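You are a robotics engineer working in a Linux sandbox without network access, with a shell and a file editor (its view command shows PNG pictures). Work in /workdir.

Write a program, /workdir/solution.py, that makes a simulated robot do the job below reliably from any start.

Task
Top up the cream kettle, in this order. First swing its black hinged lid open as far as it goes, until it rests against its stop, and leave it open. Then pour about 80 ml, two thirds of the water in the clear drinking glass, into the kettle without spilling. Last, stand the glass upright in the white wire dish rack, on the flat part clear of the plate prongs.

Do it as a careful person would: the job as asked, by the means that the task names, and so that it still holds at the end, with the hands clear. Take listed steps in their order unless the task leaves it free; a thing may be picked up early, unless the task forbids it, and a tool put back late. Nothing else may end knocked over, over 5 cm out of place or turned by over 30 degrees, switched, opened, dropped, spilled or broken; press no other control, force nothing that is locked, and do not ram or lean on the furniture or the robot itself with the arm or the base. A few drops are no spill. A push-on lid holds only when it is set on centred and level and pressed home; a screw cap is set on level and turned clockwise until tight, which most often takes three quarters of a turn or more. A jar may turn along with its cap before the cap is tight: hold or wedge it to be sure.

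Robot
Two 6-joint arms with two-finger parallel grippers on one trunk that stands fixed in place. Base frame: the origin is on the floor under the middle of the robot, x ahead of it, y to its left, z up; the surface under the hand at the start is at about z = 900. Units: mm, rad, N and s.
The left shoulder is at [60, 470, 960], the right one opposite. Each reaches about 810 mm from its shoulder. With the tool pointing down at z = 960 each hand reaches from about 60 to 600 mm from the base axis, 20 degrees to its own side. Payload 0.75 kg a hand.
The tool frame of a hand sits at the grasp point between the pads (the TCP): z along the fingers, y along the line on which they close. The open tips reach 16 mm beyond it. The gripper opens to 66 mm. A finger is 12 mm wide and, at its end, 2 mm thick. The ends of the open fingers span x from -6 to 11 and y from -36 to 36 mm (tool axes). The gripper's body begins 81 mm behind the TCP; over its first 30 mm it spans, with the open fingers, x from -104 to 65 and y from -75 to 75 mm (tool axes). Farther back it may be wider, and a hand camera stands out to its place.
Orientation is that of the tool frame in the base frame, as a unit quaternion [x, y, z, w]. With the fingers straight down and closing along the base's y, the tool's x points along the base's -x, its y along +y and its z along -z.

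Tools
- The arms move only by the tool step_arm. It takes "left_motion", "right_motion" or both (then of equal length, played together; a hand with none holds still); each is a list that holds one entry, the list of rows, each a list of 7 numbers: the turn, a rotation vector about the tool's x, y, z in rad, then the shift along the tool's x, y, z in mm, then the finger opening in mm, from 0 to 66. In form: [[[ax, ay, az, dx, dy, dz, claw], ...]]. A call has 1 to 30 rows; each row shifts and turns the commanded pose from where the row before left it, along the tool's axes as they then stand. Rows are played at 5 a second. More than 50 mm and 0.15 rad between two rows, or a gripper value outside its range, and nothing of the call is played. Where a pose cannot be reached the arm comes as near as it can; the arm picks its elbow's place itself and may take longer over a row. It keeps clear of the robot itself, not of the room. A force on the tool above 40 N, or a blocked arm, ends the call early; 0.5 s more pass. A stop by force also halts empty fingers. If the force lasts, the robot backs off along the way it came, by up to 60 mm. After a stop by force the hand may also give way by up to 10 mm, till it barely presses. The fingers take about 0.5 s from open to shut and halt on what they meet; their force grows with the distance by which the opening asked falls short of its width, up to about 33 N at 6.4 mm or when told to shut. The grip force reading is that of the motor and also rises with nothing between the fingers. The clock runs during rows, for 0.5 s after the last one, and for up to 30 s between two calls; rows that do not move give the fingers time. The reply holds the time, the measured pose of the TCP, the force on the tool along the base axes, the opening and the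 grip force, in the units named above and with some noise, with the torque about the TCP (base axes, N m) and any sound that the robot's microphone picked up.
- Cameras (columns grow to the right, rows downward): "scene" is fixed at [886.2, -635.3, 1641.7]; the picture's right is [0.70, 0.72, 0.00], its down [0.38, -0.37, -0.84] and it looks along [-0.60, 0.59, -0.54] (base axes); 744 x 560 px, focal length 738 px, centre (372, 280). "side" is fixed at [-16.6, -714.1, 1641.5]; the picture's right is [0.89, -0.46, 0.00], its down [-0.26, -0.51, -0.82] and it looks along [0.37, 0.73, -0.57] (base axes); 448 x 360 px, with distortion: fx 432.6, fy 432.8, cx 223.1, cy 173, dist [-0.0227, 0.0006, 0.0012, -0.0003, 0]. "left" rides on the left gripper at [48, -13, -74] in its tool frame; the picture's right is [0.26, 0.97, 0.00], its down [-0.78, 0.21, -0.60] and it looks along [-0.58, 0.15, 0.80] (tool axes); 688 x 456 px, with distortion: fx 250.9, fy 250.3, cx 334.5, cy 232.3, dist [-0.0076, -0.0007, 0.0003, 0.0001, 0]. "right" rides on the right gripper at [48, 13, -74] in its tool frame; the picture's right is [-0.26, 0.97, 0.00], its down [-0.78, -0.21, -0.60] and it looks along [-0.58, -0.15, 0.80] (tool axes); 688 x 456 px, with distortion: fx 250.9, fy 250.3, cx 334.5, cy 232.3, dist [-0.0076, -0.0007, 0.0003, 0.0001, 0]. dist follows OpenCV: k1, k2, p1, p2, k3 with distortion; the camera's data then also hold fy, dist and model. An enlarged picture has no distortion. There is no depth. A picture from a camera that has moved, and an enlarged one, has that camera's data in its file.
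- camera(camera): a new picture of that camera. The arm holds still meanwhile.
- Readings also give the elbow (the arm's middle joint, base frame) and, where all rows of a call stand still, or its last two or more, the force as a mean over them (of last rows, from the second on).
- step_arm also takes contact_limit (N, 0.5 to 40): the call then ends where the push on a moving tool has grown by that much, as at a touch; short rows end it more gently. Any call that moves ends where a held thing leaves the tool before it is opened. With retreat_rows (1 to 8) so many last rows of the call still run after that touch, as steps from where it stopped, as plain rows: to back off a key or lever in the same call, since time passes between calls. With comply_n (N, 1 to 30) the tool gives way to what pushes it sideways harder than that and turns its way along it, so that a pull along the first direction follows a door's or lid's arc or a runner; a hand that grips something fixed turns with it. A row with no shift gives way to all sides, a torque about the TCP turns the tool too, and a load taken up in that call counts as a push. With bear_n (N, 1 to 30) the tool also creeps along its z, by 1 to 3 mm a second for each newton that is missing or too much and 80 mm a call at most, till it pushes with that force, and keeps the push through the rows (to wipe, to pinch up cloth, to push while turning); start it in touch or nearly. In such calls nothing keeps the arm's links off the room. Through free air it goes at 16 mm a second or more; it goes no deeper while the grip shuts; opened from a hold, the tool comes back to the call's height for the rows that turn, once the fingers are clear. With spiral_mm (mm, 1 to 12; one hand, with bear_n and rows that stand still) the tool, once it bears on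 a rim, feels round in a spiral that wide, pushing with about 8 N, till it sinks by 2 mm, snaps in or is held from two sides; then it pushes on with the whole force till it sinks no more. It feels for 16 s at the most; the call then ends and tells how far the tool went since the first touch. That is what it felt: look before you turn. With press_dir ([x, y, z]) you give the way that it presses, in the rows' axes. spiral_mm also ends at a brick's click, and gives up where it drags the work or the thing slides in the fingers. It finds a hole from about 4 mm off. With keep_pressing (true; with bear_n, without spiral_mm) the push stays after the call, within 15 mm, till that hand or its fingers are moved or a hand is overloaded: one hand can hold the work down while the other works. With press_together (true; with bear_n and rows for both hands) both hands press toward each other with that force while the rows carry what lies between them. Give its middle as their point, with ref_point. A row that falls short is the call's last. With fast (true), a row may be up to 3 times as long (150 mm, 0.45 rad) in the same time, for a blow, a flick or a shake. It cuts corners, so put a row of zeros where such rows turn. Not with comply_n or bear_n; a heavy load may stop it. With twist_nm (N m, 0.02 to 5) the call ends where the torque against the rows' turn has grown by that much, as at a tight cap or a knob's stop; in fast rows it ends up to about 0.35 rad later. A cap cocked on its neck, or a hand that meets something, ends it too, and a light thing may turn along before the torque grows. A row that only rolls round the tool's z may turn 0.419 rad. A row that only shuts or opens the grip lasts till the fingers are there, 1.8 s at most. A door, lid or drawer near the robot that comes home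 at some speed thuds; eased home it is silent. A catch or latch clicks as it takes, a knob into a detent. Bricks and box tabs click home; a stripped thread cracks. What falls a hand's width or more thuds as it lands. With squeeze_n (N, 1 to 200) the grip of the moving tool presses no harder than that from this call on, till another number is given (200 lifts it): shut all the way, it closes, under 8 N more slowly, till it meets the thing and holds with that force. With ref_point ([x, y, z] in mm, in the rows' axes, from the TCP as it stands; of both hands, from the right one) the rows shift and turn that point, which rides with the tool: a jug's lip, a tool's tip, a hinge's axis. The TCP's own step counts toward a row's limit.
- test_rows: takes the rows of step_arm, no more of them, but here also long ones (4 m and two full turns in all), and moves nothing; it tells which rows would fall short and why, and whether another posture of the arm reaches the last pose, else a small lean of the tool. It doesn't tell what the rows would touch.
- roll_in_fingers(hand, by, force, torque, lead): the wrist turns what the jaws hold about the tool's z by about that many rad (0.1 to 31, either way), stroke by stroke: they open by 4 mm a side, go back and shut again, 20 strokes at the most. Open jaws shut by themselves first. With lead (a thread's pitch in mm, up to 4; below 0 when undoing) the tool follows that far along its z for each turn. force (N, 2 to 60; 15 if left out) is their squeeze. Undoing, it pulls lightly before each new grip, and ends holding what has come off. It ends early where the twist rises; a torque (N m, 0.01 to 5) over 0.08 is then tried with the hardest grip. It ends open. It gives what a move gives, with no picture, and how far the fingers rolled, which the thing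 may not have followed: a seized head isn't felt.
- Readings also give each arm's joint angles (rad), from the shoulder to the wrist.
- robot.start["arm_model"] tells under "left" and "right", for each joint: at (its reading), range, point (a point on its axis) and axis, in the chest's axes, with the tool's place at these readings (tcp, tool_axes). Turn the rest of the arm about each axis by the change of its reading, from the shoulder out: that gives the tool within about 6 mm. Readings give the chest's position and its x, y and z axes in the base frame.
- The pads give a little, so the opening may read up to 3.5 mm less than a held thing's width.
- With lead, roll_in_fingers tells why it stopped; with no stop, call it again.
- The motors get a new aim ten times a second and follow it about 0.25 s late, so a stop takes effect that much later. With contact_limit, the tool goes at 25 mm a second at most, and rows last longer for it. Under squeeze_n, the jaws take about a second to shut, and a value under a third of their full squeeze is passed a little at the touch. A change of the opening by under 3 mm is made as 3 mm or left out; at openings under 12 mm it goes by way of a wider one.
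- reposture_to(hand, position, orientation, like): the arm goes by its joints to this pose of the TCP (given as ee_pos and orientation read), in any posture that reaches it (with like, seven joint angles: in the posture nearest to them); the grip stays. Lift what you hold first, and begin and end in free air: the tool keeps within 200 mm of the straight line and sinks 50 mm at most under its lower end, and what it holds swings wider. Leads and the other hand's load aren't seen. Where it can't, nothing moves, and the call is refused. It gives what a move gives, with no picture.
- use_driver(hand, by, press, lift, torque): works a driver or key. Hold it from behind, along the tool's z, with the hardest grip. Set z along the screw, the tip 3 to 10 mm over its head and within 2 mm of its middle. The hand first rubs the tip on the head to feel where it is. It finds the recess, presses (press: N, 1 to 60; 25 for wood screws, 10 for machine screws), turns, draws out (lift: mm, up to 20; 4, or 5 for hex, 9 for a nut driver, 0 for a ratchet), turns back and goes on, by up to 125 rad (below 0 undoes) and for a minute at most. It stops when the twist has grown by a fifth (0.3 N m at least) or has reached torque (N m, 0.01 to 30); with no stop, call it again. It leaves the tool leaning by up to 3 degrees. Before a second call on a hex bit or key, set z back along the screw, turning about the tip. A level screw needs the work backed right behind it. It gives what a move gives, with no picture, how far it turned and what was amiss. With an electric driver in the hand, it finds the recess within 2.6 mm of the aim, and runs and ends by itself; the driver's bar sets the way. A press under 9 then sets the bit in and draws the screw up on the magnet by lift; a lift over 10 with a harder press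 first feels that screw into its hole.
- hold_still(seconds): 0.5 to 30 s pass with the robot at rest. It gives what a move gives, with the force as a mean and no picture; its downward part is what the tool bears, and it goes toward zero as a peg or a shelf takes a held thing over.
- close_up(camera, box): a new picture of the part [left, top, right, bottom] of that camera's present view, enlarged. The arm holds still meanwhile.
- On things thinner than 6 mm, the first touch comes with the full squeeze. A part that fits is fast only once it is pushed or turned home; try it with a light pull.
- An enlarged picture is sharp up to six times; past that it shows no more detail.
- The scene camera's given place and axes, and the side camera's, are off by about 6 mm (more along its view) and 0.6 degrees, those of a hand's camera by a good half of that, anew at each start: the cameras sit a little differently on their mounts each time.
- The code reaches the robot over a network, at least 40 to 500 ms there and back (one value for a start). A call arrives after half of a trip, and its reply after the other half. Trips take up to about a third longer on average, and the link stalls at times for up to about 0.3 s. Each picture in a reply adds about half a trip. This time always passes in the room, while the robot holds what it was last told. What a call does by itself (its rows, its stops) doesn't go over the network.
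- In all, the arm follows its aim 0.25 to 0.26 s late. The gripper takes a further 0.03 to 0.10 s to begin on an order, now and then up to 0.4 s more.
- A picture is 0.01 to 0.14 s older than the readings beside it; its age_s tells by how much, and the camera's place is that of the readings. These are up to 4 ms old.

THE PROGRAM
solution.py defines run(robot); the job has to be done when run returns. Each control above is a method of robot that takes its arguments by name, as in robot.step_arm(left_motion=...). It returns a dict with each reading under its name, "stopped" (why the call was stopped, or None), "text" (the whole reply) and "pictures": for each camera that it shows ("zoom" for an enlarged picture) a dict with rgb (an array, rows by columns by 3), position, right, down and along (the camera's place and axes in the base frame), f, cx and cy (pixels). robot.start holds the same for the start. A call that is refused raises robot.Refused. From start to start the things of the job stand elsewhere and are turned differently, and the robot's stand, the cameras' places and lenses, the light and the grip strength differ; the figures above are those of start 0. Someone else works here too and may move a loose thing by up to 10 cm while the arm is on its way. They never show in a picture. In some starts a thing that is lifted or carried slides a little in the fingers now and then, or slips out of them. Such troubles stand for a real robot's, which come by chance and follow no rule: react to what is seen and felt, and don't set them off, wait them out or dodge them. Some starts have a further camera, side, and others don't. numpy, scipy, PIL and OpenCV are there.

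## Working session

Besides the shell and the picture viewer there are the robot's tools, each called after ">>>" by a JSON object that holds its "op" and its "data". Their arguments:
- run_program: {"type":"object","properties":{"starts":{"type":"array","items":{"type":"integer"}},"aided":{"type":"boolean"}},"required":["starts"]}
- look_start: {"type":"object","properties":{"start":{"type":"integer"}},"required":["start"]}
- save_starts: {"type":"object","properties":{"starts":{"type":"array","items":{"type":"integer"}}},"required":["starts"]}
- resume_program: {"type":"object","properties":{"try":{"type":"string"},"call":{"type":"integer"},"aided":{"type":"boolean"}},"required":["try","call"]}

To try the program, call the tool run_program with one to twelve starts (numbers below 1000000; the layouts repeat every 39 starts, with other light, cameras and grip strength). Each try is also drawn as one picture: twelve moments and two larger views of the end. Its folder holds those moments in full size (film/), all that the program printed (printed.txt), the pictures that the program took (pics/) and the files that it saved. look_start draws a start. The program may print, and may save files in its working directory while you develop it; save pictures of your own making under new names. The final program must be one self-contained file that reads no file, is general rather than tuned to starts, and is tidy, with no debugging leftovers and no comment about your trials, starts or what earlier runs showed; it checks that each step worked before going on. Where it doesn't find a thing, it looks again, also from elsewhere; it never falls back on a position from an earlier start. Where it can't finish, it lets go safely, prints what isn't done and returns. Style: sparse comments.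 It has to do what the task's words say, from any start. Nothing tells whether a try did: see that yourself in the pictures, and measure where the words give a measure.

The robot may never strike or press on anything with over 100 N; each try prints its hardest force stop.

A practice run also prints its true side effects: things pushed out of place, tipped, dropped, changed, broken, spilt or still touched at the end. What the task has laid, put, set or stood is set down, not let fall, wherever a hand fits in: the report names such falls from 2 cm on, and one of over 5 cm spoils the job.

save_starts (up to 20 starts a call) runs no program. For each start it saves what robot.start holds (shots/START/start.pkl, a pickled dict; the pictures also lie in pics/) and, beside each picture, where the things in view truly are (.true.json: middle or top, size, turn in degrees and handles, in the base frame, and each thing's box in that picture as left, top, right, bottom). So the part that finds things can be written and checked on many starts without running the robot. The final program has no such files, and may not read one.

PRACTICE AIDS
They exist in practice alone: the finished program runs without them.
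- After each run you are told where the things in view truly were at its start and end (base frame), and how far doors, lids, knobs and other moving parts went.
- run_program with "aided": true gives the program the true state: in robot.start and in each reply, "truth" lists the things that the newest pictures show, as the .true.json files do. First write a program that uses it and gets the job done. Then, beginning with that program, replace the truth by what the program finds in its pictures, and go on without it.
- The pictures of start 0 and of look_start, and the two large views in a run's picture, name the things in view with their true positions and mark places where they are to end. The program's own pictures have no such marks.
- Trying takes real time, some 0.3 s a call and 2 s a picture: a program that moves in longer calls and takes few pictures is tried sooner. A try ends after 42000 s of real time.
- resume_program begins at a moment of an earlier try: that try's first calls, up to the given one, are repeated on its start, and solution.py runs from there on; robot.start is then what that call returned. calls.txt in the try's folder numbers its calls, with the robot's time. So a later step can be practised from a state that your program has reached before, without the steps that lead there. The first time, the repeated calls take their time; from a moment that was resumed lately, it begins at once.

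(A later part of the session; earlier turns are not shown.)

>>> {"op": "run_program", "data": {"starts": [31,29,6,23,32,33,34,35,36,37,38,28], "aided": true}}

```text
start 31: the program ran to its end; ended at 681 s after 509 calls; force stops 1, the hardest at 40 N; side effects: spare glass broken; spilled 120 ml or g; spare glass was dropped, not set down; something was spilt; picture: runs/021_start31/film.png
truly, at the start (base frame, mm): kettle lid middle [392.0, -101.0, 1099.0], turned to -0.0 degrees (shut 0.0, open 82.0); drinking glass middle [431.0, 127.0, 956.0], turned -41.0 degrees; kettle middle [384.0, -74.0, 998.0], turned 108.0 degrees; rack top [645.0, 260.0, 928.0], turned -90.0 degrees; sponge middle [500.0, 555.0, 916.0]; dishwasher tablet middle [617.0, -482.0, 911.0], turned -86.0 degrees; mug middle [615.0, -375.0, 947.0], turned -130.0 degrees; steel scourer middle [613.0, 556.0, 915.0]; dishwasher tablet middle [620.0, -520.0, 911.0], turned -83.0 degrees; tablet dish middle [620.0, -520.0, 917.0], turned -86.0 degrees; dishwasher tablet middle [623.0, -558.0, 911.0], turned -80.0 degrees; dishwasher program dial middle [305.0, 290.0, 777.0], turned to 0.0 degrees (shut 0.0, open 240.0)
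truly, at the end (base frame, mm): kettle lid middle [370.0, -49.0, 1156.0], turned to 81.9 degrees (shut 0.0, open 82.0); drinking glass middle [7883.0, -21452.0, -60022.0], turned -53.0 degrees; kettle middle [377.0, -70.0, 998.0], turned 107.0 degrees; rack top [645.0, 260.0, 928.0], turned -90.0 degrees; sponge middle [500.0, 555.0, 916.0]; dishwasher tablet middle [617.0, -482.0, 911.0], turned -86.0 degrees; mug middle [615.0, -375.0, 947.0], turned -130.0 degrees; dishwasher tablet middle [620.0, -520.0, 911.0], turned -83.0 degrees; steel scourer middle [613.0, 556.0, 915.0]; tablet dish middle [620.0, -520.0, 917.0], turned -86.0 degrees; dishwasher tablet middle [623.0, -558.0, 911.0], turned -80.0 degrees; dishwasher program dial middle [305.0, 290.0, 777.0], turned to 0.0 degrees (shut 0.0, open 240.0)
truly, parts that move: kettle lid turns from 0 (shut) to 82 (open) degrees: -0 at the start, -0 to 82 on the way, 81.9 at the end; dishwasher program dial turns from 0 (shut) to 240 (open) degrees: 0 at the start, 0 to 0 on the way, 0 at the end; kettle switch turns from 0 (shut) to 14 (open) degrees: -0 at the start, -0 to -0 on the way, 0 at the end; dishwasher start button slides from 0 (shut) to 2 (open) mm: -0 at the start, -0 to -0 on the way, -0 at the end; dishwasher power button slides from 0 (shut) to 2 (open) mm: -0 at the start, -0 to -0 on the way, -0 at the end; top kitchen unit drawer slides from 0 (shut) to 460 (open) mm: 0 at the start, 0 to 0 on the way, 0 at the end
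Setback: the left arm was stopped (stopped in row 5 (left hand): the force on the tool passed its limit at 40 N (the readings are from after the stop); the commanded pose is now the measured one)
Setback: the right arm was stopped (stopped in row 10 (right hand): the held thing left the tool; the commanded pose is now the measured one)
Setback: could not find the glass
Setback: could not find the glass
Setback: could not get a clear view of the glass
Setback: could not find the glass
Setback: could not find the glass
Not done: pour the water; stand the glass in the rack

start 29: the program ran to its end; ended at 405 s after 183 calls; force stops 0; side effects: none; picture: runs/021_start29/film.png
truly, at the start (base frame, mm): kettle lid middle [315.0, -46.0, 1099.0], turned to -0.0 degrees (shut 0.0, open 82.0); drinking glass middle [312.0, 133.0, 956.0], turned -95.0 degrees; kettle middle [323.0, -73.0, 998.0], turned -73.0 degrees; rack top [595.0, 210.0, 928.0], turned -90.0 degrees; sponge middle [450.0, 505.0, 916.0]; mug middle [565.0, -425.0, 947.0], turned -130.0 degrees; steel scourer middle [563.0, 506.0, 915.0]; dishwasher tablet middle [567.0, -532.0, 911.0], turned -86.0 degrees; dishwasher tablet middle [570.0, -570.0, 911.0], turned -83.0 degrees; tablet dish middle [570.0, -570.0, 917.0], turned -86.0 degrees; dishwasher tablet middle [573.0, -608.0, 911.0], turned -80.0 degrees; washing-up liquid middle [665.0, 505.0, 1012.0], turned -15.0 degrees; kettle switch middle [237.0, -124.0, 922.0], turned to -0.0 degrees (shut 0.0, open 14.0); top kitchen unit drawer middle [484.0, -353.0, 772.0], slid to 0.0 (shut 0.0, open 460.0)
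truly, at the end (base frame, mm): kettle lid middle [329.0, -93.0, 1156.0], turned to 82.0 degrees (shut 0.0, open 82.0); drinking glass middle [622.0, 338.0, 984.0], turned -20.0 degrees; kettle middle [323.0, -72.0, 998.0], turned -74.0 degrees; rack top [595.0, 210.0, 928.0], turned -90.0 degrees; sponge middle [450.0, 505.0, 916.0]; mug middle [565.0, -425.0, 947.0], turned -130.0 degrees; steel scourer middle [563.0, 506.0, 915.0]; dishwasher tablet middle [567.0, -532.0, 911.0], turned -86.0 degrees; dishwasher tablet middle [570.0, -570.0, 911.0], turned -83.0 degrees; tablet dish middle [570.0, -570.0, 917.0], turned -86.0 degrees; dishwasher tablet middle [573.0, -608.0, 911.0], turned -80.0 degrees; washing-up liquid middle [665.0, 505.0, 1012.0], turned -15.0 degrees; kettle switch middle [237.0, -122.0, 922.0], turned to 0.0 degrees (shut 0.0, open 14.0); top kitchen unit drawer middle [484.0, -353.0, 772.0], slid to 0.0 (shut 0.0, open 460.0)
truly, parts that move: kettle lid turns from 0 (shut) to 82 (open) degrees: -0 at the start, -0 to 82 on the way, 82 at the end; kettle switch turns from 0 (shut) to 14 (open) degrees: -0 at the start, -0 to -0 on the way, 0 at the end; top kitchen unit drawer slides from 0 (shut) to 460 (open) mm: 0 at the start, 0 to 0 on the way, 0 at the end; dishwasher program dial turns from 0 (shut) to 240 (open) degrees: 0 at the start, 0 to 0 on the way, 0 at the end; soap pump slides from 0 (shut) to 13 (open) mm: -0 at the start, -0 to -0 on the way, -0 at the end
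Poured 80 of 120 ml.

start 6: the program ran to its end; ended at 473 s after 234 calls; force stops 1, the hardest at 40 N; side effects: none; picture: runs/021_start6/film.png
truly, at the start (base frame, mm): kettle lid middle [360.0, -27.0, 1099.0], turned to -0.0 degrees (shut 0.0, open 82.0); drinking glass middle [299.0, 315.0, 956.0], turned -12.0 degrees; kettle middle [357.0, 1.0, 998.0], turned 98.0 degrees; rack top [595.0, 310.0, 928.0], turned -90.0 degrees; sponge middle [450.0, 605.0, 916.0]; dishwasher tablet middle [567.0, -432.0, 911.0], turned -86.0 degrees; dishwasher tablet middle [570.0, -470.0, 911.0], turned -83.0 degrees; tablet dish middle [570.0, -470.0, 917.0], turned -86.0 degrees; dishwasher tablet middle [573.0, -508.0, 911.0], turned -80.0 degrees; mug middle [565.0, -325.0, 947.0], turned -130.0 degrees; steel scourer middle [563.0, 606.0, 915.0]; dishwasher program dial middle [255.0, 340.0, 777.0], turned to 0.0 degrees (shut 0.0, open 240.0); washing-up liquid middle [665.0, 605.0, 1012.0], turned -15.0 degrees; carrot end middle [615.0, -665.0, 914.0], turned -80.0 degrees; carrot end middle [595.0, -700.0, 918.0], turned 50.0 degrees
truly, at the end (base frame, mm): kettle lid middle [343.0, 27.0, 1156.0], turned to 82.0 degrees (shut 0.0, open 82.0); drinking glass middle [622.0, 440.0, 984.0], turned 98.0 degrees; kettle middle [348.0, 6.0, 998.0], turned 99.0 degrees; rack top [595.0, 310.0, 928.0], turned -90.0 degrees; sponge middle [450.0, 605.0, 916.0]; dishwasher tablet middle [567.0, -432.0, 911.0], turned -86.0 degrees; dishwasher tablet middle [570.0, -470.0, 911.0], turned -83.0 degrees; tablet dish middle [570.0, -470.0, 917.0], turned -86.0 degrees; dishwasher tablet middle [573.0, -508.0, 911.0], turned -80.0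 degrees; steel scourer middle [563.0, 606.0, 915.0]; mug middle [565.0, -325.0, 947.0], turned -130.0 degrees; dishwasher program dial middle [255.0, 340.0, 777.0], turned to 0.0 degrees (shut 0.0, open 240.0); washing-up liquid middle [665.0, 605.0, 1012.0], turned -15.0 degrees
truly, parts that move: kettle lid turns from 0 (shut) to 82 (open) degrees: -0 at the start, -0 to 82 on the way, 82 at the end; dishwasher program dial turns from 0 (shut) to 240 (open) degrees: 0 at the start, 0 to 0 on the way, 0 at the end; kettle switch turns from 0 (shut) to 14 (open) degrees: -0 at the start, -0 to -0 on the way, 0 at the end; top kitchen unit drawer slides from 0 (shut) to 460 (open) mm: 0 at the start, 0 to 0 on the way, 0 at the end; dishwasher start button slides from 0 (shut) to 2 (open) mm: -0 at the start, -0 to -0 on the way, -0 at the end; dishwasher power button slides from 0 (shut) to 2 (open) mm: -0 at the start, -0 to -0 on the way, -0 at the end; soap pump slides from 0 (shut) to 13 (open) mm: -0 at the start, -0 to -0 on the way, -0 at the end
Setback: the left arm was stopped (stopped in row 7 (left hand): the force on the tool passed its limit at 40 N (the readings are from after the stop); the commanded pose is now the measured one)
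Poured 76 of 118 ml.

start 23: the program ran to its end; ended at 903 s after 612 calls; force stops 1, the hardest at 40 N; side effects: spare glass tipped; spilled 71 ml or g; spilled 35 ml, which were soaked up; spare glass was dropped, not set down; something was spilt; picture: runs/021_start23/film.png
truly, at the start (base frame, mm): kettle lid middle [344.0, -122.0, 1099.0], turned to -0.0 degrees (shut 0.0, open 82.0); drinking glass middle [442.0, 344.0, 956.0], turned 59.0 degrees; kettle middle [334.0, -96.0, 998.0], turned 112.0 degrees; rack top [595.0, 260.0, 928.0], turned -90.0 degrees; sponge middle [450.0, 555.0, 916.0]; dishwasher tablet middle [567.0, -482.0, 911.0], turned -86.0 degrees; mug middle [565.0, -375.0, 947.0], turned -130.0 degrees; steel scourer middle [563.0, 556.0, 915.0]; dishwasher tablet middle [570.0, -520.0, 911.0], turned -83.0 degrees; tablet dish middle [570.0, -520.0, 917.0], turned -86.0 degrees; dishwasher tablet middle [573.0, -558.0, 911.0], turned -80.0 degrees; washing-up liquid middle [665.0, 555.0, 1012.0], turned -15.0 degrees; dishwasher program dial middle [255.0, 290.0, 777.0], turned to 0.0 degrees (shut 0.0, open 240.0)
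truly, at the end (base frame, mm): kettle lid middle [322.0, -71.0, 1156.0], turned to 81.7 degrees (shut 0.0, open 82.0); drinking glass middle [367.0, 148.0, 930.0], turned -46.0 degrees; kettle middle [329.0, -91.0, 998.0], turned 110.0 degrees; rack top [595.0, 260.0, 928.0], turned -90.0 degrees; sponge middle [450.0, 555.0, 916.0]; dishwasher tablet middle [567.0, -482.0, 911.0], turned -86.0 degrees; mug middle [565.0, -375.0, 947.0], turned -130.0 degrees; steel scourer middle [563.0, 556.0, 915.0]; dishwasher tablet middle [570.0, -520.0, 911.0], turned -83.0 degrees; tablet dish middle [570.0, -520.0, 917.0], turned -86.0 degrees; dishwasher tablet middle [573.0, -558.0, 911.0], turned -80.0 degrees; washing-up liquid middle [665.0, 555.0, 1012.0], turned -15.0 degrees
truly, parts that move: kettle lid turns from 0 (shut) to 82 (open) degrees: -0 at the start, -0 to 82 on the way, 81.7 at the end; dishwasher program dial turns from 0 (shut) to 240 (open) degrees: 0 at the start, 0 to 0 on the way, 0 at the end; kettle switch turns from 0 (shut) to 14 (open) degrees: -0 at the start, -0 to -0 on the way, 0 at the end; top kitchen unit drawer slides from 0 (shut) to 460 (open) mm: 0 at the start, 0 to 0 on the way, 0 at the end; dishwasher power button slides from 0 (shut) to 2 (open) mm: -0 at the start, -0 to -0 on the way, -0 at the end; dishwasher start button slides from 0 (shut) to 2 (open) mm: -0 at the start, -0 to -0 on the way, -0 at the end; soap pump slides from 0 (shut) to 13 (open) mm: -0 at the start, -0 to -0 on the way, -0 at the end
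Setback: the left arm was stopped (stopped in row 4 (left hand): the force on the tool passed its limit at 40 N (the readings are from after the stop); the commanded pose is now the measured one)
Setback: the right arm was stopped (stopped in row 10 (right hand): the held thing left the tool; the commanded pose is now the measured one)
Setback: could not get a clear view of the glass
Setback: could not find the glass
Setback: could not find the glass
Setback: could not get a clear view of the glass
Setback: could not get a clear view of the glass
Not done: pour the water; stand the glass in the rack

start 32: the program ran to its end; ended at 449 s after 188 calls; force stops 0; side effects: none; picture: runs/021_start32/film.png
truly, at the start (base frame, mm): kettle lid middle [329.0, -132.0, 1099.0], turned to -0.0 degrees (shut 0.0, open 82.0); drinking glass middle [333.0, 198.0, 956.0], turned -126.0 degrees; kettle middle [354.0, -146.0, 998.0], turned -28.0 degrees; rack top [595.0, 260.0, 928.0], turned -90.0 degrees; sponge middle [450.0, 555.0, 916.0]; kettle switch middle [329.0, -242.0, 922.0], turned to -0.0 degrees (shut 0.0, open 14.0); dishwasher tablet middle [567.0, -482.0, 911.0], turned -86.0 degrees; mug middle [565.0, -375.0, 947.0], turned -130.0 degrees; dishwasher tablet middle [570.0, -520.0, 911.0], turned -83.0 degrees; steel scourer middle [563.0, 556.0, 915.0]; tablet dish middle [570.0, -520.0, 917.0], turned -86.0 degrees; dishwasher tablet middle [573.0, -558.0, 911.0], turned -80.0 degrees; washing-up liquid middle [665.0, 555.0, 1012.0], turned -15.0 degrees
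truly, at the end (base frame, mm): kettle lid middle [373.0, -155.0, 1156.0], turned to 81.9 degrees (shut 0.0, open 82.0); drinking glass middle [622.0, 390.0, 984.0], turned -49.0 degrees; kettle middle [353.0, -145.0, 998.0], turned -28.0 degrees; rack top [595.0, 260.0, 928.0], turned -90.0 degrees; sponge middle [450.0, 555.0, 916.0]; kettle switch middle [328.0, -241.0, 922.0], turned to 0.0 degrees (shut 0.0, open 14.0); dishwasher tablet middle [567.0, -482.0, 911.0], turned -86.0 degrees; mug middle [565.0, -375.0, 947.0], turned -130.0 degrees; dishwasher tablet middle [570.0, -520.0, 911.0], turned -83.0 degrees; steel scourer middle [563.0, 556.0, 915.0]; tablet dish middle [570.0, -520.0, 917.0], turned -86.0 degrees; dishwasher tablet middle [573.0, -558.0, 911.0], turned -80.0 degrees; washing-up liquid middle [665.0, 555.0, 1012.0], turned -15.0 degrees
truly, parts that move: kettle lid turns from 0 (shut) to 82 (open) degrees: -0 at the start, -0 to 82 on the way, 81.9 at the end; kettle switch turns from 0 (shut) to 14 (open) degrees: -0 at the start, -0 to -0 on the way, 0 at the end; dishwasher start button slides from 0 (shut) to 2 (open) mm: -0 at the start, -0 to -0 on the way, -0 at the end; dishwasher program dial turns from 0 (shut) to 240 (open) degrees: 0 at the start, 0 to 0 on the way, 0 at the end; top kitchen unit drawer slides from 0 (shut) to 460 (open) mm: 0 at the start, 0 to 0 on the way, 0 at the end; soap pump slides from 0 (shut) to 13 (open) mm: -0 at the start, -0 to -0 on the way, -0 at the end
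Poured 80 of 120 ml.

start 33: the program ran to its end; ended at 429 s after 195 calls; force stops 0; side effects: none; picture: runs/021_start33/film.png
truly, at the start (base frame, mm): kettle lid middle [378.0, -12.0, 1099.0], turned to -0.0 degrees (shut 0.0, open 82.0); drinking glass middle [277.0, 279.0, 956.0], turned -180.0 degrees; kettle middle [351.0, -4.0, 998.0], turned 166.0 degrees; rack top [595.0, 360.0, 928.0], turned -90.0 degrees; sponge middle [450.0, 655.0, 916.0]; dishwasher tablet middle [573.0, -458.0, 911.0], turned -80.0 degrees; dishwasher tablet middle [570.0, -420.0, 911.0], turned -83.0 degrees; tablet dish middle [570.0, -420.0, 917.0], turned -86.0 degrees; dishwasher tablet middle [567.0, -382.0, 911.0], turned -86.0 degrees; dishwasher program dial middle [255.0, 390.0, 777.0], turned to 0.0 degrees (shut 0.0, open 240.0); steel scourer middle [563.0, 656.0, 915.0]; mug middle [565.0, -275.0, 947.0], turned -130.0 degrees; carrot end middle [595.0, -650.0, 918.0], turned 50.0 degrees; carrot end middle [615.0, -615.0, 914.0], turned -80.0 degrees; side plate middle [615.0, -640.0, 910.0], turned -90.0 degrees; washing-up liquid middle [665.0, 655.0, 1012.0], turned -15.0 degrees
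truly, at the end (base frame, mm): kettle lid middle [328.0, 5.0, 1156.0], turned to 82.0 degrees (shut 0.0, open 82.0); drinking glass middle [621.0, 459.0, 984.0], turned -114.0 degrees; kettle middle [349.0, -1.0, 998.0], turned 164.0 degrees; rack top [595.0, 360.0, 928.0], turned -90.0 degrees; sponge middle [450.0, 655.0, 916.0]; dishwasher tablet middle [573.0, -458.0, 911.0], turned -80.0 degrees; dishwasher tablet middle [570.0, -420.0, 911.0], turned -83.0 degrees; tablet dish middle [570.0, -420.0, 917.0], turned -86.0 degrees; dishwasher tablet middle [567.0, -382.0, 911.0], turned -86.0 degrees; dishwasher program dial middle [255.0, 390.0, 777.0], turned to 0.0 degrees (shut 0.0, open 240.0); steel scourer middle [563.0, 656.0, 915.0]; mug middle [565.0, -275.0, 947.0], turned -130.0 degrees; carrot end middle [595.0, -650.0, 918.0], turned 50.0 degrees; carrot end middle [615.0, -615.0, 914.0], turned -80.0 degrees; washing-up liquid middle [665.0, 655.0, 1012.0], turned -15.0 degrees; side plate middle [615.0, -640.0, 910.0], turned -90.0 degrees
truly, parts that move: kettle lid turns from 0 (shut) to 82 (open) degrees: -0 at the start, -0 to 82 on the way, 82 at the end; dishwasher program dial turns from 0 (shut) to 240 (open) degrees: 0 at the start, 0 to 0 on the way, 0 at the end; kettle switch turns from 0 (shut) to 14 (open) degrees: -0 at the start, -0 to -0 on the way, 0 at the end; dishwasher start button slides from 0 (shut) to 2 (open) mm: -0 at the start, -0 to -0 on the way, -0 at the end; soap pump slides from 0 (shut) to 13 (open) mm: -0 at the start, -0 to -0 on the way, -0 at the end
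Poured 80 of 120 ml.

start 34: the program ran to its end; ended at 397 s after 193 calls; force stops 0; side effects: none; picture: runs/021_start34/film.png
truly, at the start (base frame, mm): kettle lid middle [365.0, -38.0, 1099.0], turned to -0.0 degrees (shut 0.0, open 82.0); drinking glass middle [310.0, 246.0, 956.0], turned 10.0 degrees; kettle middle [361.0, -10.0, 998.0], turned 99.0 degrees; rack top [595.0, 260.0, 928.0], turned -90.0 degrees; sponge middle [450.0, 555.0, 916.0]; dishwasher tablet middle [567.0, -482.0, 911.0], turned -86.0 degrees; mug middle [565.0, -375.0, 947.0], turned -130.0 degrees; steel scourer middle [563.0, 556.0, 915.0]; dishwasher tablet middle [570.0, -520.0, 911.0], turned -83.0 degrees; tablet dish middle [570.0, -520.0, 917.0], turned -86.0 degrees; dishwasher tablet middle [573.0, -558.0, 911.0], turned -80.0 degrees; washing-up liquid middle [665.0, 555.0, 1012.0], turned -15.0 degrees; dishwasher program dial middle [255.0, 290.0, 777.0], turned to 0.0 degrees (shut 0.0, open 240.0)
truly, at the end (base frame, mm): kettle lid middle [347.0, 16.0, 1156.0], turned to 81.9 degrees (shut 0.0, open 82.0); drinking glass middle [622.0, 389.0, 984.0], turned 86.0 degrees; kettle middle [352.0, -6.0, 998.0], turned 100.0 degrees; rack top [595.0, 260.0, 928.0], turned -90.0 degrees; sponge middle [450.0, 555.0, 916.0]; steel scourer middle [563.0, 556.0, 915.0]; mug middle [565.0, -375.0, 947.0], turned -130.0 degrees; dishwasher tablet middle [567.0, -482.0, 911.0], turned -86.0 degrees; dishwasher tablet middle [570.0, -520.0, 911.0], turned -83.0 degrees; tablet dish middle [570.0, -520.0, 917.0], turned -86.0 degrees; dishwasher tablet middle [573.0, -558.0, 911.0], turned -80.0 degrees; washing-up liquid middle [665.0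, 555.0, 1012.0], turned -15.0 degrees; dishwasher program dial middle [255.0, 290.0, 777.0], turned to 0.0 degrees (shut 0.0, open 240.0)
truly, parts that move: kettle lid turns from 0 (shut) to 82 (open) degrees: -0 at the start, -0 to 82 on the way, 81.9 at the end; dishwasher program dial turns from 0 (shut) to 240 (open) degrees: 0 at the start, 0 to 0 on the way, 0 at the end; kettle switch turns from 0 (shut) to 14 (open) degrees: -0 at the start, -0 to -0 on the way, 0 at the end; dishwasher start button slides from 0 (shut) to 2 (open) mm: -0 at the start, -0 to -0 on the way, -0 at the end; top kitchen unit drawer slides from 0 (shut) to 460 (open) mm: 0 at the start, 0 to 0 on the way, 0 at the end; dishwasher power button slides from 0 (shut) to 2 (open) mm: -0 at the start, -0 to -0 on the way, -0 at the end; soap pump slides from 0 (shut) to 13 (open) mm: -0 at the start, -0 to -0 on the way, -0 at the end
Poured 76 of 122 ml.

start 35: the program ran to its end; ended at 392 s after 192 calls; force stops 1, the hardest at 40 N; side effects: none; picture: runs/021_start35/film.png
truly, at the start (base frame, mm): kettle lid middle [323.0, -69.0, 1099.0], turned to -0.0 degrees (shut 0.0, open 82.0); drinking glass middle [334.0, 198.0, 956.0], turned 56.0 degrees; kettle middle [323.0, -41.0, 998.0], turned 89.0 degrees; sponge middle [450.0, 605.0, 916.0]; dishwasher tablet middle [570.0, -470.0, 911.0], turned -83.0 degrees; dishwasher tablet middle [567.0, -432.0, 911.0], turned -86.0 degrees; tablet dish middle [570.0, -470.0, 917.0], turned -86.0 degrees; dishwasher tablet middle [573.0, -508.0, 911.0], turned -80.0 degrees; mug middle [565.0, -325.0, 947.0], turned -130.0 degrees; steel scourer middle [563.0, 606.0, 915.0]; dishwasher program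 dial middle [255.0, 340.0, 777.0], turned to 0.0 degrees (shut 0.0, open 240.0); washing-up liquid middle [665.0, 605.0, 1012.0], turned -15.0 degrees; carrot end middle [615.0, -665.0, 914.0], turned -80.0 degrees; carrot end middle [595.0, -700.0, 918.0], turned 50.0 degrees; teaspoon middle [665.0, -510.0, 907.0], turned -82.0 degrees
truly, at the end (base frame, mm): kettle lid middle [316.0, -18.0, 1156.0], turned to 81.9 degrees (shut 0.0, open 82.0); drinking glass middle [622.0, 440.0, 984.0], turned 133.0 degrees; kettle middle [317.0, -39.0, 998.0], turned 90.0 degrees; sponge middle [450.0, 605.0, 916.0]; dishwasher tablet middle [567.0, -432.0, 911.0], turned -86.0 degrees; dishwasher tablet middle [570.0, -470.0, 911.0], turned -83.0 degrees; tablet dish middle [570.0, -470.0, 917.0], turned -86.0 degrees; dishwasher tablet middle [573.0, -508.0, 911.0], turned -80.0 degrees; mug middle [565.0, -325.0, 947.0], turned -130.0 degrees; steel scourer middle [563.0, 606.0, 915.0]; dishwasher program dial middle [255.0, 340.0, 777.0], turned to 0.0 degrees (shut 0.0, open 240.0); washing-up liquid middle [665.0, 605.0, 1012.0], turned -15.0 degrees; carrot end middle [615.0, -665.0, 914.0], turned -80.0 degrees; carrot end middle [595.0, -700.0, 918.0], turned 50.0 degrees; teaspoon middle [665.0, -510.0, 907.0], turned -82.0 degrees
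truly, parts that move: kettle lid turns from 0 (shut) to 82 (open) degrees: -0 at the start, -0 to 82 on the way, 81.9 at the end; dishwasher program dial turns from 0 (shut) to 240 (open) degrees: 0 at the start, 0 to 0 on the way, 0 at the end; kettle switch turns from 0 (shut) to 14 (open) degrees: -0 at the start, -0 to -0 on the way, 0 at the end; dishwasher start button slides from 0 (shut) to 2 (open) mm: -0 at the start, -0 to -0 on the way, -0 at the end; top kitchen unit drawer slides from 0 (shut) to 460 (open) mm: 0 at the start, 0 to 0 on the way, 0 at the end; dishwasher power button slides from 0 (shut) to 2 (open) mm: -0 at the start, -0 to -0 on the way, -0 at the end; soap pump slides from 0 (shut) to 13 (open) mm: -0 at the start, -0 to -0 on the way, -0 at the end
Setback: the left arm was stopped (stopped in row 5 (left hand): the force on the tool passed its limit at 40 N (the readings are from after the stop); the commanded pose is now the measured one)
Poured 80 of 123 ml.

start 36: the program ran to its end; ended at 527 s after 220 calls; force stops 0; side effects: none; picture: runs/021_start36/film.png
truly, at the start (base frame, mm): kettle lid middle [337.0, -102.0, 1099.0], turned to -0.0 degrees (shut 0.0, open 82.0); drinking glass middle [407.0, 230.0, 956.0], turned -8.0 degrees; kettle middle [364.0, -111.0, 998.0], turned -18.0 degrees; rack top [595.0, 310.0, 928.0], turned -90.0 degrees; sponge middle [450.0, 605.0, 916.0]; kettle switch middle [357.0, -210.0, 922.0], turned to -0.0 degrees (shut 0.0, open 14.0); dishwasher tablet middle [567.0, -432.0, 911.0], turned -86.0 degrees; dishwasher tablet middle [570.0, -470.0, 911.0], turned -83.0 degrees; tablet dish middle [570.0, -470.0, 917.0], turned -86.0 degrees; dishwasher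 tablet middle [573.0, -508.0, 911.0], turned -80.0 degrees; mug middle [565.0, -325.0, 947.0], turned -130.0 degrees; steel scourer middle [563.0, 606.0, 915.0]; dishwasher program dial middle [255.0, 340.0, 777.0], turned to 0.0 degrees (shut 0.0, open 240.0); washing-up liquid middle [665.0, 605.0, 1012.0], turned -15.0 degrees; carrot end middle [615.0, -665.0, 914.0], turned -80.0 degrees; carrot end middle [595.0, -700.0, 918.0], turned 50.0 degrees
truly, at the end (base frame, mm): kettle lid middle [383.0, -116.0, 1156.0], turned to 81.9 degrees (shut 0.0, open 82.0); drinking glass middle [623.0, 440.0, 984.0], turned 55.0 degrees; kettle middle [363.0, -109.0, 998.0], turned -18.0 degrees; rack top [595.0, 310.0, 928.0], turned -90.0 degrees; sponge middle [450.0, 605.0, 916.0]; kettle switch middle [355.0, -209.0, 922.0], turned to 0.0 degrees (shut 0.0, open 14.0); dishwasher tablet middle [570.0, -470.0, 911.0], turned -83.0 degrees; dishwasher tablet middle [567.0, -432.0, 911.0], turned -86.0 degrees; tablet dish middle [570.0, -470.0, 917.0], turned -86.0 degrees; dishwasher tablet middle [573.0, -508.0, 911.0], turned -80.0 degrees; mug middle [565.0, -325.0, 947.0], turned -130.0 degrees; steel scourer middle [563.0, 606.0, 915.0]; dishwasher program dial middle [255.0, 340.0, 777.0], turned to 0.0 degrees (shut 0.0, open 240.0); washing-up liquid middle [665.0, 605.0, 1012.0], turned -15.0 degrees; carrot end middle [615.0, -665.0, 914.0], turned -80.0 degrees; carrot end middle [595.0, -700.0, 918.0], turned 50.0 degrees
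truly, parts that move: kettle lid turns from 0 (shut) to 82 (open) degrees: -0 at the start, -0 to 82 on the way, 81.9 at the end; kettle switch turns from 0 (shut) to 14 (open) degrees: -0 at the start, -0 to -0 on the way, 0 at the end; dishwasher program dial turns from 0 (shut) to 240 (open) degrees: 0 at the start, 0 to 0 on the way, 0 at the end; dishwasher start button slides from 0 (shut) to 2 (open) mm: -0 at the start, -0 to -0 on the way, -0 at the end; top kitchen unit drawer slides from 0 (shut) to 460 (open) mm: 0 at the start, 0 to 0 on the way, 0 at the end; dishwasher power button slides from 0 (shut) to 2 (open) mm: -0 at the start, -0 to -0 on the way, -0 at the end; soap pump slides from 0 (shut) to 13 (open) mm: -0 at the start, -0 to -0 on the way, -0 at the end
Poured 72 of 120 ml.

start 37: the program ran to its end; ended at 418 s after 196 calls; force stops 0; side effects: none; picture: runs/021_start37/film.png
truly, at the start (base frame, mm): kettle lid middle [366.0, -75.0, 1099.0], turned to -0.0 degrees (shut 0.0, open 82.0); drinking glass middle [354.0, 339.0, 956.0], turned 3.0 degrees; kettle middle [363.0, -103.0, 998.0], turned -96.0 degrees; rack top [595.0, 310.0, 928.0], turned -90.0 degrees; sponge middle [450.0, 605.0, 916.0]; dishwasher tablet middle [567.0, -432.0, 911.0], turned -86.0 degrees; dishwasher tablet middle [570.0, -470.0, 911.0], turned -83.0 degrees; tablet dish middle [570.0, -470.0, 917.0], turned -86.0 degrees; dishwasher tablet middle [573.0, -508.0, 911.0], turned -80.0 degrees; mug middle [565.0, -325.0, 947.0], turned -130.0 degrees; steel scourer middle [563.0, 606.0, 915.0]; dishwasher program dial middle [255.0, 340.0, 777.0], turned to 0.0 degrees (shut 0.0, open 240.0); washing-up liquid middle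 [665.0, 605.0, 1012.0], turned -15.0 degrees; kettle switch middle [264.0, -117.0, 922.0], turned to -0.0 degrees (shut 0.0, open 14.0); carrot end middle [615.0, -665.0, 914.0], turned -80.0 degrees; carrot end middle [595.0, -700.0, 918.0], turned 50.0 degrees
truly, at the end (base frame, mm): kettle lid middle [362.0, -123.0, 1156.0], turned to 81.9 degrees (shut 0.0, open 82.0); drinking glass middle [622.0, 439.0, 984.0], turned 60.0 degrees; kettle middle [363.0, -101.0, 998.0], turned -95.0 degrees; rack top [595.0, 310.0, 928.0], turned -90.0 degrees; sponge middle [450.0, 605.0, 916.0]; dishwasher tablet middle [567.0, -432.0, 911.0], turned -86.0 degrees; dishwasher tablet middle [570.0, -470.0, 911.0], turned -83.0 degrees; tablet dish middle [570.0, -470.0, 917.0], turned -86.0 degrees; dishwasher tablet middle [573.0, -508.0, 911.0], turned -80.0 degrees; steel scourer middle [563.0, 606.0, 915.0]; mug middle [565.0, -325.0, 947.0], turned -130.0 degrees; dishwasher program dial middle [255.0, 340.0, 777.0], turned to 0.0 degrees (shut 0.0, open 240.0); washing-up liquid middle [665.0, 605.0, 1012.0], turned -15.0 degrees; kettle switch middle [265.0, -116.0, 922.0], turned to 0.0 degrees (shut 0.0, open 14.0); carrot end middle [615.0, -665.0, 914.0], turned -80.0 degrees; carrot end middle [595.0, -700.0, 918.0], turned 50.0 degrees
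truly, parts that move: kettle lid turns from 0 (shut) to 82 (open) degrees: -0 at the start, -0 to 82 on the way, 81.9 at the end; dishwasher program dial turns from 0 (shut) to 240 (open) degrees: 0 at the start, 0 to 0 on the way, 0 at the end; kettle switch turns from 0 (shut) to 14 (open) degrees: -0 at the start, -0 to -0 on the way, 0 at the end; dishwasher power button slides from 0 (shut) to 2 (open) mm: -0 at the start, -0 to -0 on the way, -0 at the end; dishwasher start button slides from 0 (shut) to 2 (open) mm: -0 at the start, -0 to -0 on the way, -0 at the end; top kitchen unit drawer slides from 0 (shut) to 460 (open) mm: 0 at the start, 0 to 0 on the way, 0 at the end; soap pump slides from 0 (shut) to 13 (open) mm: -0 at the start, -0 to -0 on the way, -0 at the end
Poured 77 of 120 ml.

start 38: the program ran to its end; ended at 766 s after 434 calls; force stops 0; side effects: none; picture: runs/021_start38/film.png
truly, at the start (base frame, mm): kettle lid middle [462.0, -118.0, 1099.0], turned to -0.0 degrees (shut 0.0, open 82.0); drinking glass middle [388.0, 262.0, 956.0], turned -158.0 degrees; kettle middle [461.0, -146.0, 998.0], turned -90.0 degrees; rack top [645.0, 260.0, 928.0], turned -90.0 degrees; sponge middle [500.0, 555.0, 916.0]; kettle switch middle [365.0, -171.0, 922.0], turned to -0.0 degrees (shut 0.0, open 14.0); dishwasher tablet middle [617.0, -482.0, 911.0], turned -86.0 degrees; mug middle [615.0, -375.0, 947.0], turned -130.0 degrees; steel scourer middle [613.0, 556.0, 915.0]; dishwasher tablet middle [620.0, -520.0, 911.0], turned -83.0 degrees; tablet dish middle [620.0, -520.0, 917.0], turned -86.0 degrees; dishwasher tablet middle [623.0, -558.0, 911.0], turned -80.0 degrees; dishwasher program dial middle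 [305.0, 290.0, 777.0], turned to 0.0 degrees (shut 0.0, open 240.0)
truly, at the end (base frame, mm): kettle lid middle [461.0, -167.0, 1156.0], turned to 81.9 degrees (shut 0.0, open 82.0); drinking glass middle [397.0, 259.0, 956.0], turned -177.0 degrees; kettle middle [460.0, -146.0, 998.0], turned -90.0 degrees; rack top [645.0, 260.0, 928.0], turned -90.0 degrees; sponge middle [500.0, 555.0, 916.0]; kettle switch middle [364.0, -170.0, 922.0], turned to 0.0 degrees (shut 0.0, open 14.0); steel scourer middle [613.0, 556.0, 915.0]; dishwasher tablet middle [617.0, -482.0, 911.0], turned -86.0 degrees; mug middle [615.0, -375.0, 947.0], turned -130.0 degrees; dishwasher tablet middle [620.0, -520.0, 911.0], turned -83.0 degrees; tablet dish middle [620.0, -520.0, 917.0], turned -86.0 degrees; dishwasher tablet middle [623.0, -558.0, 911.0], turned -80.0 degrees; dishwasher program dial middle [305.0, 290.0, 777.0], turned to 0.0 degrees (shut 0.0, open 240.0)
truly, parts that move: kettle lid turns from 0 (shut) to 82 (open) degrees: -0 at the start, -0 to 82 on the way, 81.9 at the end; kettle switch turns from 0 (shut) to 14 (open) degrees: -0 at the start, -0 to -0 on the way, 0 at the end; dishwasher program dial turns from 0 (shut) to 240 (open) degrees: 0 at the start, 0 to 0 on the way, 0 at the end; dishwasher start button slides from 0 (shut) to 2 (open) mm: -0 at the start, -0 to -0 on the way, -0 at the end; top kitchen unit drawer slides from 0 (shut) to 460 (open) mm: 0 at the start, 0 to 0 on the way, 0 at the end
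Poured 78 of 121 ml.
Setback: no way into the rack
Setback: no way into the rack
Setback: no way into the rack
Setback: no way into the rack
Setback: no way into the rack
Setback: no way into the rack
Not done: stand the glass in the rack

start 28: the program ran to its end; ended at 400 s after 181 calls; force stops 0; side effects: none; picture: runs/021_start28/film.png
truly, at the start (base frame, mm): kettle lid middle [418.0, -41.0, 1099.0], turned to -0.0 degrees (shut 0.0, open 82.0); drinking glass middle [456.0, 206.0, 956.0], turned -1.0 degrees; kettle middle [423.0, -13.0, 998.0], turned 82.0 degrees; rack top [695.0, 210.0, 928.0], turned -90.0 degrees; sponge middle [550.0, 505.0, 916.0]; dishwasher power button middle [364.0, 300.0, 771.0], slid to -0.0 (shut 0.0, open 2.0); mug middle [665.0, -425.0, 947.0], turned -130.0 degrees; steel scourer middle [663.0, 506.0, 915.0]; dishwasher tablet middle [667.0, -532.0, 911.0], turned -86.0 degrees; dishwasher program dial middle [355.0, 240.0, 777.0], turned to 0.0 degrees (shut 0.0, open 240.0)
truly, at the end (base frame, mm): kettle lid middle [424.0, 7.0, 1156.0], turned to 81.9 degrees (shut 0.0, open 82.0); drinking glass middle [700.0, 339.0, 984.0], turned 19.0 degrees; kettle middle [421.0, -15.0, 998.0], turned 81.0 degrees; rack top [695.0, 210.0, 928.0], turned -90.0 degrees; sponge middle [550.0, 505.0, 916.0]; steel scourer middle [663.0, 506.0, 915.0]; mug middle [665.0, -425.0, 947.0], turned -130.0 degrees
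truly, parts that move: kettle lid turns from 0 (shut) to 82 (open) degrees: -0 at the start, -0 to 82 on the way, 81.9 at the end; dishwasher power button slides from 0 (shut) to 2 (open) mm: -0 at the start, -0 to -0 on the way, -0 at the end; dishwasher program dial turns from 0 (shut) to 240 (open) degrees: 0 at the start, 0 to 0 on the way, 0 at the end; kettle switch turns from 0 (shut) to 14 (open) degrees: -0 at the start, -0 to -0 on the way, 0 at the end; dishwasher start button slides from 0 (shut) to 2 (open) mm: -0 at the start, -0 to -0 on the way, -0 at the end; top kitchen unit drawer slides from 0 (shut) to 460 (open) mm: 0 at the start, 0 to 0 on the way, 0 at the end; soap pump slides from 0 (shut) to 13 (open) mm: -0 at the start, -0 to -0 on the way, -0 at the end
Poured 76 of 122 ml.
```

```bash
cd /workdir/runs; grep -v "  see" 021_start31/log.txt | cut -c1-230 | head -75
```

```text
[  2    2] resync left -> None cpu 0
[  4    4] located rack -> True cpu 6
[  4    4] located body 0 -> True cpu 1
[  4    4] located glass 0 -> True cpu 1
[ 10   27] resync right -> None cpu 0
[ 15   36] read_lid -> None cpu 0 K [ 1. -4.] -1 lid -0.00 0 G [-1.5 -3. ] [431.0, 127.0, 956.0] 0
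[ 15   36] bare_spots -> 102 cpu 0
[ 15   36] study_kettle -> None cpu 5 K [ 1. -4.] -1 lid -0.00 0 G [-1.5 -3. ] [431.0, 127.0, 956.0] 0
[ 15   36] find rack kettle glass -> None cpu 13 K [ 1. -4.] -1 lid -0.00 0 G [-1.5 -3. ] [431.0, 127.0, 956.0] 0
[ 15   36] bare_spots -> 125 cpu 0
[ 15   36] plan_opening -> (22, 'left', np.float64(0.3)) cpu 0
[ 24   51]   settle right 5 [ 0.   0.   0.1 -0.2 -0.3  0.2] [ 0.1 -0.1  0.3 -0.6  0.   0.7] [1.3 1.2 1.9 0.9 1.9 0.7]
[ 31   65] press_on right 36 -> True cpu 0 K [ 0. -3.] -1 lid -0.00 0 G [-1.3 -3. ] [431.0, 127.0, 956.0] 0
[ 32   66] bear right -> (array([ -0.,  -0., -22.]), array([ 397.7, -170.5, 1104.3])) cpu 0
[ 39   77] grip left -> 22.70 cpu 0 K [ 0. -3.] 0 lid 0.00 0 G [-1.1 -3.2] [431.0, 127.0, 956.0] 0
[ 40   78] bear left -> (array([-0.4,  1.3,  6.9]), array([ 392.7, -117.6, 1123.5])) cpu 0
[ 41   78] bear left -> (array([-0.6,  1.8,  9.3]), array([ 393.6, -118. , 1125. ])) cpu 0
[ 42   80] bear left -> (array([-0.7,  2.2, 11.8]), array([ 393.9, -116.4, 1136.3])) cpu 0
[ 54   98] REPLY stopped in row 5 (left hand): the force on the tool passed its limit at 40 N (the readings are from after the stop); the commanded pose is now the measured one
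[ 54   98] pull_knob TROUBLE the left arm was stopped (stopped in row 5 (left hand): the force on the tool passed its limit at 40 N (the readings are from after the stop); the commanded pose is now the measured one)
[ 55   99] resync left -> None cpu 0
[ 57  102] grip left -> 37.80 cpu 0 K [  8. -10.] 0 lid 80.60 82 G [-1.1 -3.2] [431.0, 127.0, 956.0] 0
[ 59  105] resync right -> None cpu 0
[ 63  119] swing_lid TROUBLE the left arm was stopped (stopped in row 5 (left hand): the force on the tool passed its limit at 40 N (the readings are from after the stop); the commanded pose is now the measured one)
[ 65  127] grip right -> 65.90 cpu 0 K [  8. -10.] 0 lid 81.90 82 G [-1.1 -3.2] [431.0, 127.0, 956.0] 0
[ 66  129] grip left -> 65.90 cpu 0 K [  8. -10.] 0 lid 81.90 82 G [-1.1 -3.2] [431.0, 127.0, 956.0] 0
[ 69  135] read_lid -> None cpu 0 K [ 0. -3.] 0 lid 81.90 81 G [-1.2 -3.2] [431.0, 127.0, 956.0] 0
[ 69  135] review_lid -> None cpu 1 K [ 0. -3.] 0 lid 81.90 81 G [-1.2 -3.2] [431.0, 127.0, 956.0] 0
[ 70  142] regroup -> None cpu 1 K [ 0. -3.] 0 lid 81.90 81 G [-1.2 -3.2] [431.0, 127.0, 956.0] 0
[ 76  146] bare_spots -> 122 cpu 0
[ 76  146] water_level -> [75.25, 0.88] cpu 0
[ 76  146] water_level -> [15.0, 0.13] cpu 0
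[ 76  146] water -> 122.31 cpu 1 K [ 0. -3.] 0 lid 81.90 81 G [-1.8 -2.2] [431.0, 127.0, 956.0] 0
[ 76  146] grip_options left -> [] cpu 1
[ 76  146] grip_options right -> [9, 9, 9, 12] cpu 1
[ 76  146] plan_spot -> (np.float64(28.716291199686225), array([340., 140., 900.])) cpu 3
[ 82  154] bare_spots -> 105 cpu 0
[ 91  168] grip left -> 56.30 cpu 0 K [ 0. -3.] 0 lid 81.90 81 G [-1.2 -2.2] [430.0, 127.0, 956.0] 0
[ 95  170] check_hold left -> 2.84 cpu 3 K [ 0. -3.] 0 lid 81.90 81 H [-1.1 -2.5 -0.7] tilt 0 0.70 [ 0.6 -0.4] [-0.6  0.2 -2.8]
[ 95  170] lift left -> True cpu 3 K [ 0. -3.] 0 lid 81.90 81 H [-1.1 -2.5 -0.7] tilt 0 0.70 [ 0.6 -0.4] [-0.6  0.2 -2.8]
[ 97  170] take left -> None cpu 5 K [ 0. -2.] 0 lid 81.90 81 H [-1.1 -2.5 -2.7] tilt 0 0.70 [ 0.6 -0.4] [-0.6  0.2 -2.8]
[ 97  170] plan_spot -> (np.float64(28.947791371300934), array([340., 140., 900.])) cpu 3
[101  180] check_hold left -> 2.15 cpu 4 K [ 0. -2.] 0 lid 81.90 81 H [-0.8 -2.1 -0.2] tilt 0 0.50 [0.6 0.6] [-0.1 -0.2 -2.1]
[105  185] check_hold left -> 2.12 cpu 4 K [ 0. -2.] 0 lid 81.90 81 H [-1.1 -2.3 -1.2] tilt 1 1.60 [0.3 0.6] [-0.2 -0.1 -2.1]
[110  192] check_hold left -> 2.15 cpu 4 K [ 0. -2.] 0 lid 81.90 81 H [-0.1 -1.8 -1. ] tilt 1 0.30 [0.3 0.6] [-0.2 -0.1 -2.1]
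[116  203] press_on left 55 -> True cpu 0 K [ 0. -2.] 0 lid 81.90 81 H [-0.5 -2.  -1.2] tilt 0 0.70 [0.3 0.6] [-0.2 -0.1 -2.1]
[118  207] grip left -> 65.90 cpu 0 K [ 0. -2.] 0 lid 81.90 81 G [-0.5 -3. ] [341.0, 140.0, 956.0] 0
[118  207] drop_hold left -> None cpu 0 K [ 0. -2.] 0 lid 81.90 81 G [-0.5 -3. ] [341.0, 140.0, 956.0] 0
[119  210] set_down left -> None cpu 15 K [ 0. -2.] 0 lid 81.90 81 G [-0.5 -3. ] [341.0, 140.0, 956.0] 0
[127  224] bare_spots -> 134 cpu 0
[137  240] grip right -> 57.60 cpu 0 K [ 1. -2.] 0 lid 81.90 81 G [-1.1 -2.1] [341.0, 139.0, 956.0] 0
[141  242] check_hold right -> 2.62 cpu 6 K [ 0. -2.] 0 lid 81.90 81 H [ 1.3 -1.7 -2.3] tilt 0 0.60 [-0.3 -0.7] [ 1.4 -0.1 -2.2]
[141  242] lift right -> True cpu 6 K [ 0. -2.] 0 lid 81.90 81 H [ 1.3 -1.7 -2.3] tilt 0 0.60 [-0.3 -0.7] [ 1.4 -0.1 -2.2]
[143  242] take right -> None cpu 9 K [ 0. -2.] 0 lid 81.90 81 H [ 1.2 -1.7 -6.3] tilt 0 0.60 [-0.3 -0.7] [ 1.4 -0.1 -2.2]
[143  242] fetch -> right cpu 33 K [ 0. -2.] 0 lid 81.90 81 H [ 1.2 -1.7 -6.3] tilt 0 0.60 [-0.3 -0.7] [ 1.4 -0.1 -2.2]
[143  242] plan_pour right -> [(8, 45, 8)] cpu 0
[144  253] REPLY heard: crash, thud | stopped in row 10 (right hand): the held thing left the tool; the commanded pose is now the measured one
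[144  253] pour TROUBLE the right arm was stopped (stopped in row 10 (right hand): the held thing left the tool; the commanded pose is now the measured one)
[145  254] resync right -> None cpu 0
[146  255] grip right -> 0.00 cpu 0 K [ 0. -2.] 0 lid 81.90 81 H [-7610.1 21528.2 61113. ] tilt 114 1.60 [-0.3 -0.7] [ 1.4 -0.1 -2.2]
[149  261] grip right -> 65.60 cpu 0 K [ 0. -2.] 0 lid 81.90 81 G [-7609.3 21526.4] [7883.0, -21452.0, -60022.0] 114
[149  261] drop_hold right -> None cpu 0 K [ 0. -2.] 0 lid 81.90 81 G [-7609.3 21526.4] [7883.0, -21452.0, -60022.0] 114
[151  272] regroup -> None cpu 0 K [ 0. -2.] 0 lid 81.90 81 G [-7609.3 21526.4] [7883.0, -21452.0, -60022.0] 114
[152  272] resync left -> None cpu 0
[159  283] located glass 0 -> False cpu 1
[161  283] located glass 0 -> False cpu 0
[163  283] located glass 0 -> False cpu 0
[165  283] located glass 0 -> False cpu 1
[167  283] located glass 0 -> False cpu 0
[170  294] located glass 0 -> False cpu 1
[172  294] located glass 0 -> False cpu 1
[174  294] located glass 0 -> False cpu 0
[176  294] located glass 0 -> True cpu 0
[176  294] find glass -> None cpu 9 K [-0. -2.] 0 lid 81.90 81 G [-7368.4 21723.2] [7883.0, -21452.0, -60022.0] 114
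[184  311] located glass 0 -> False cpu 1
```

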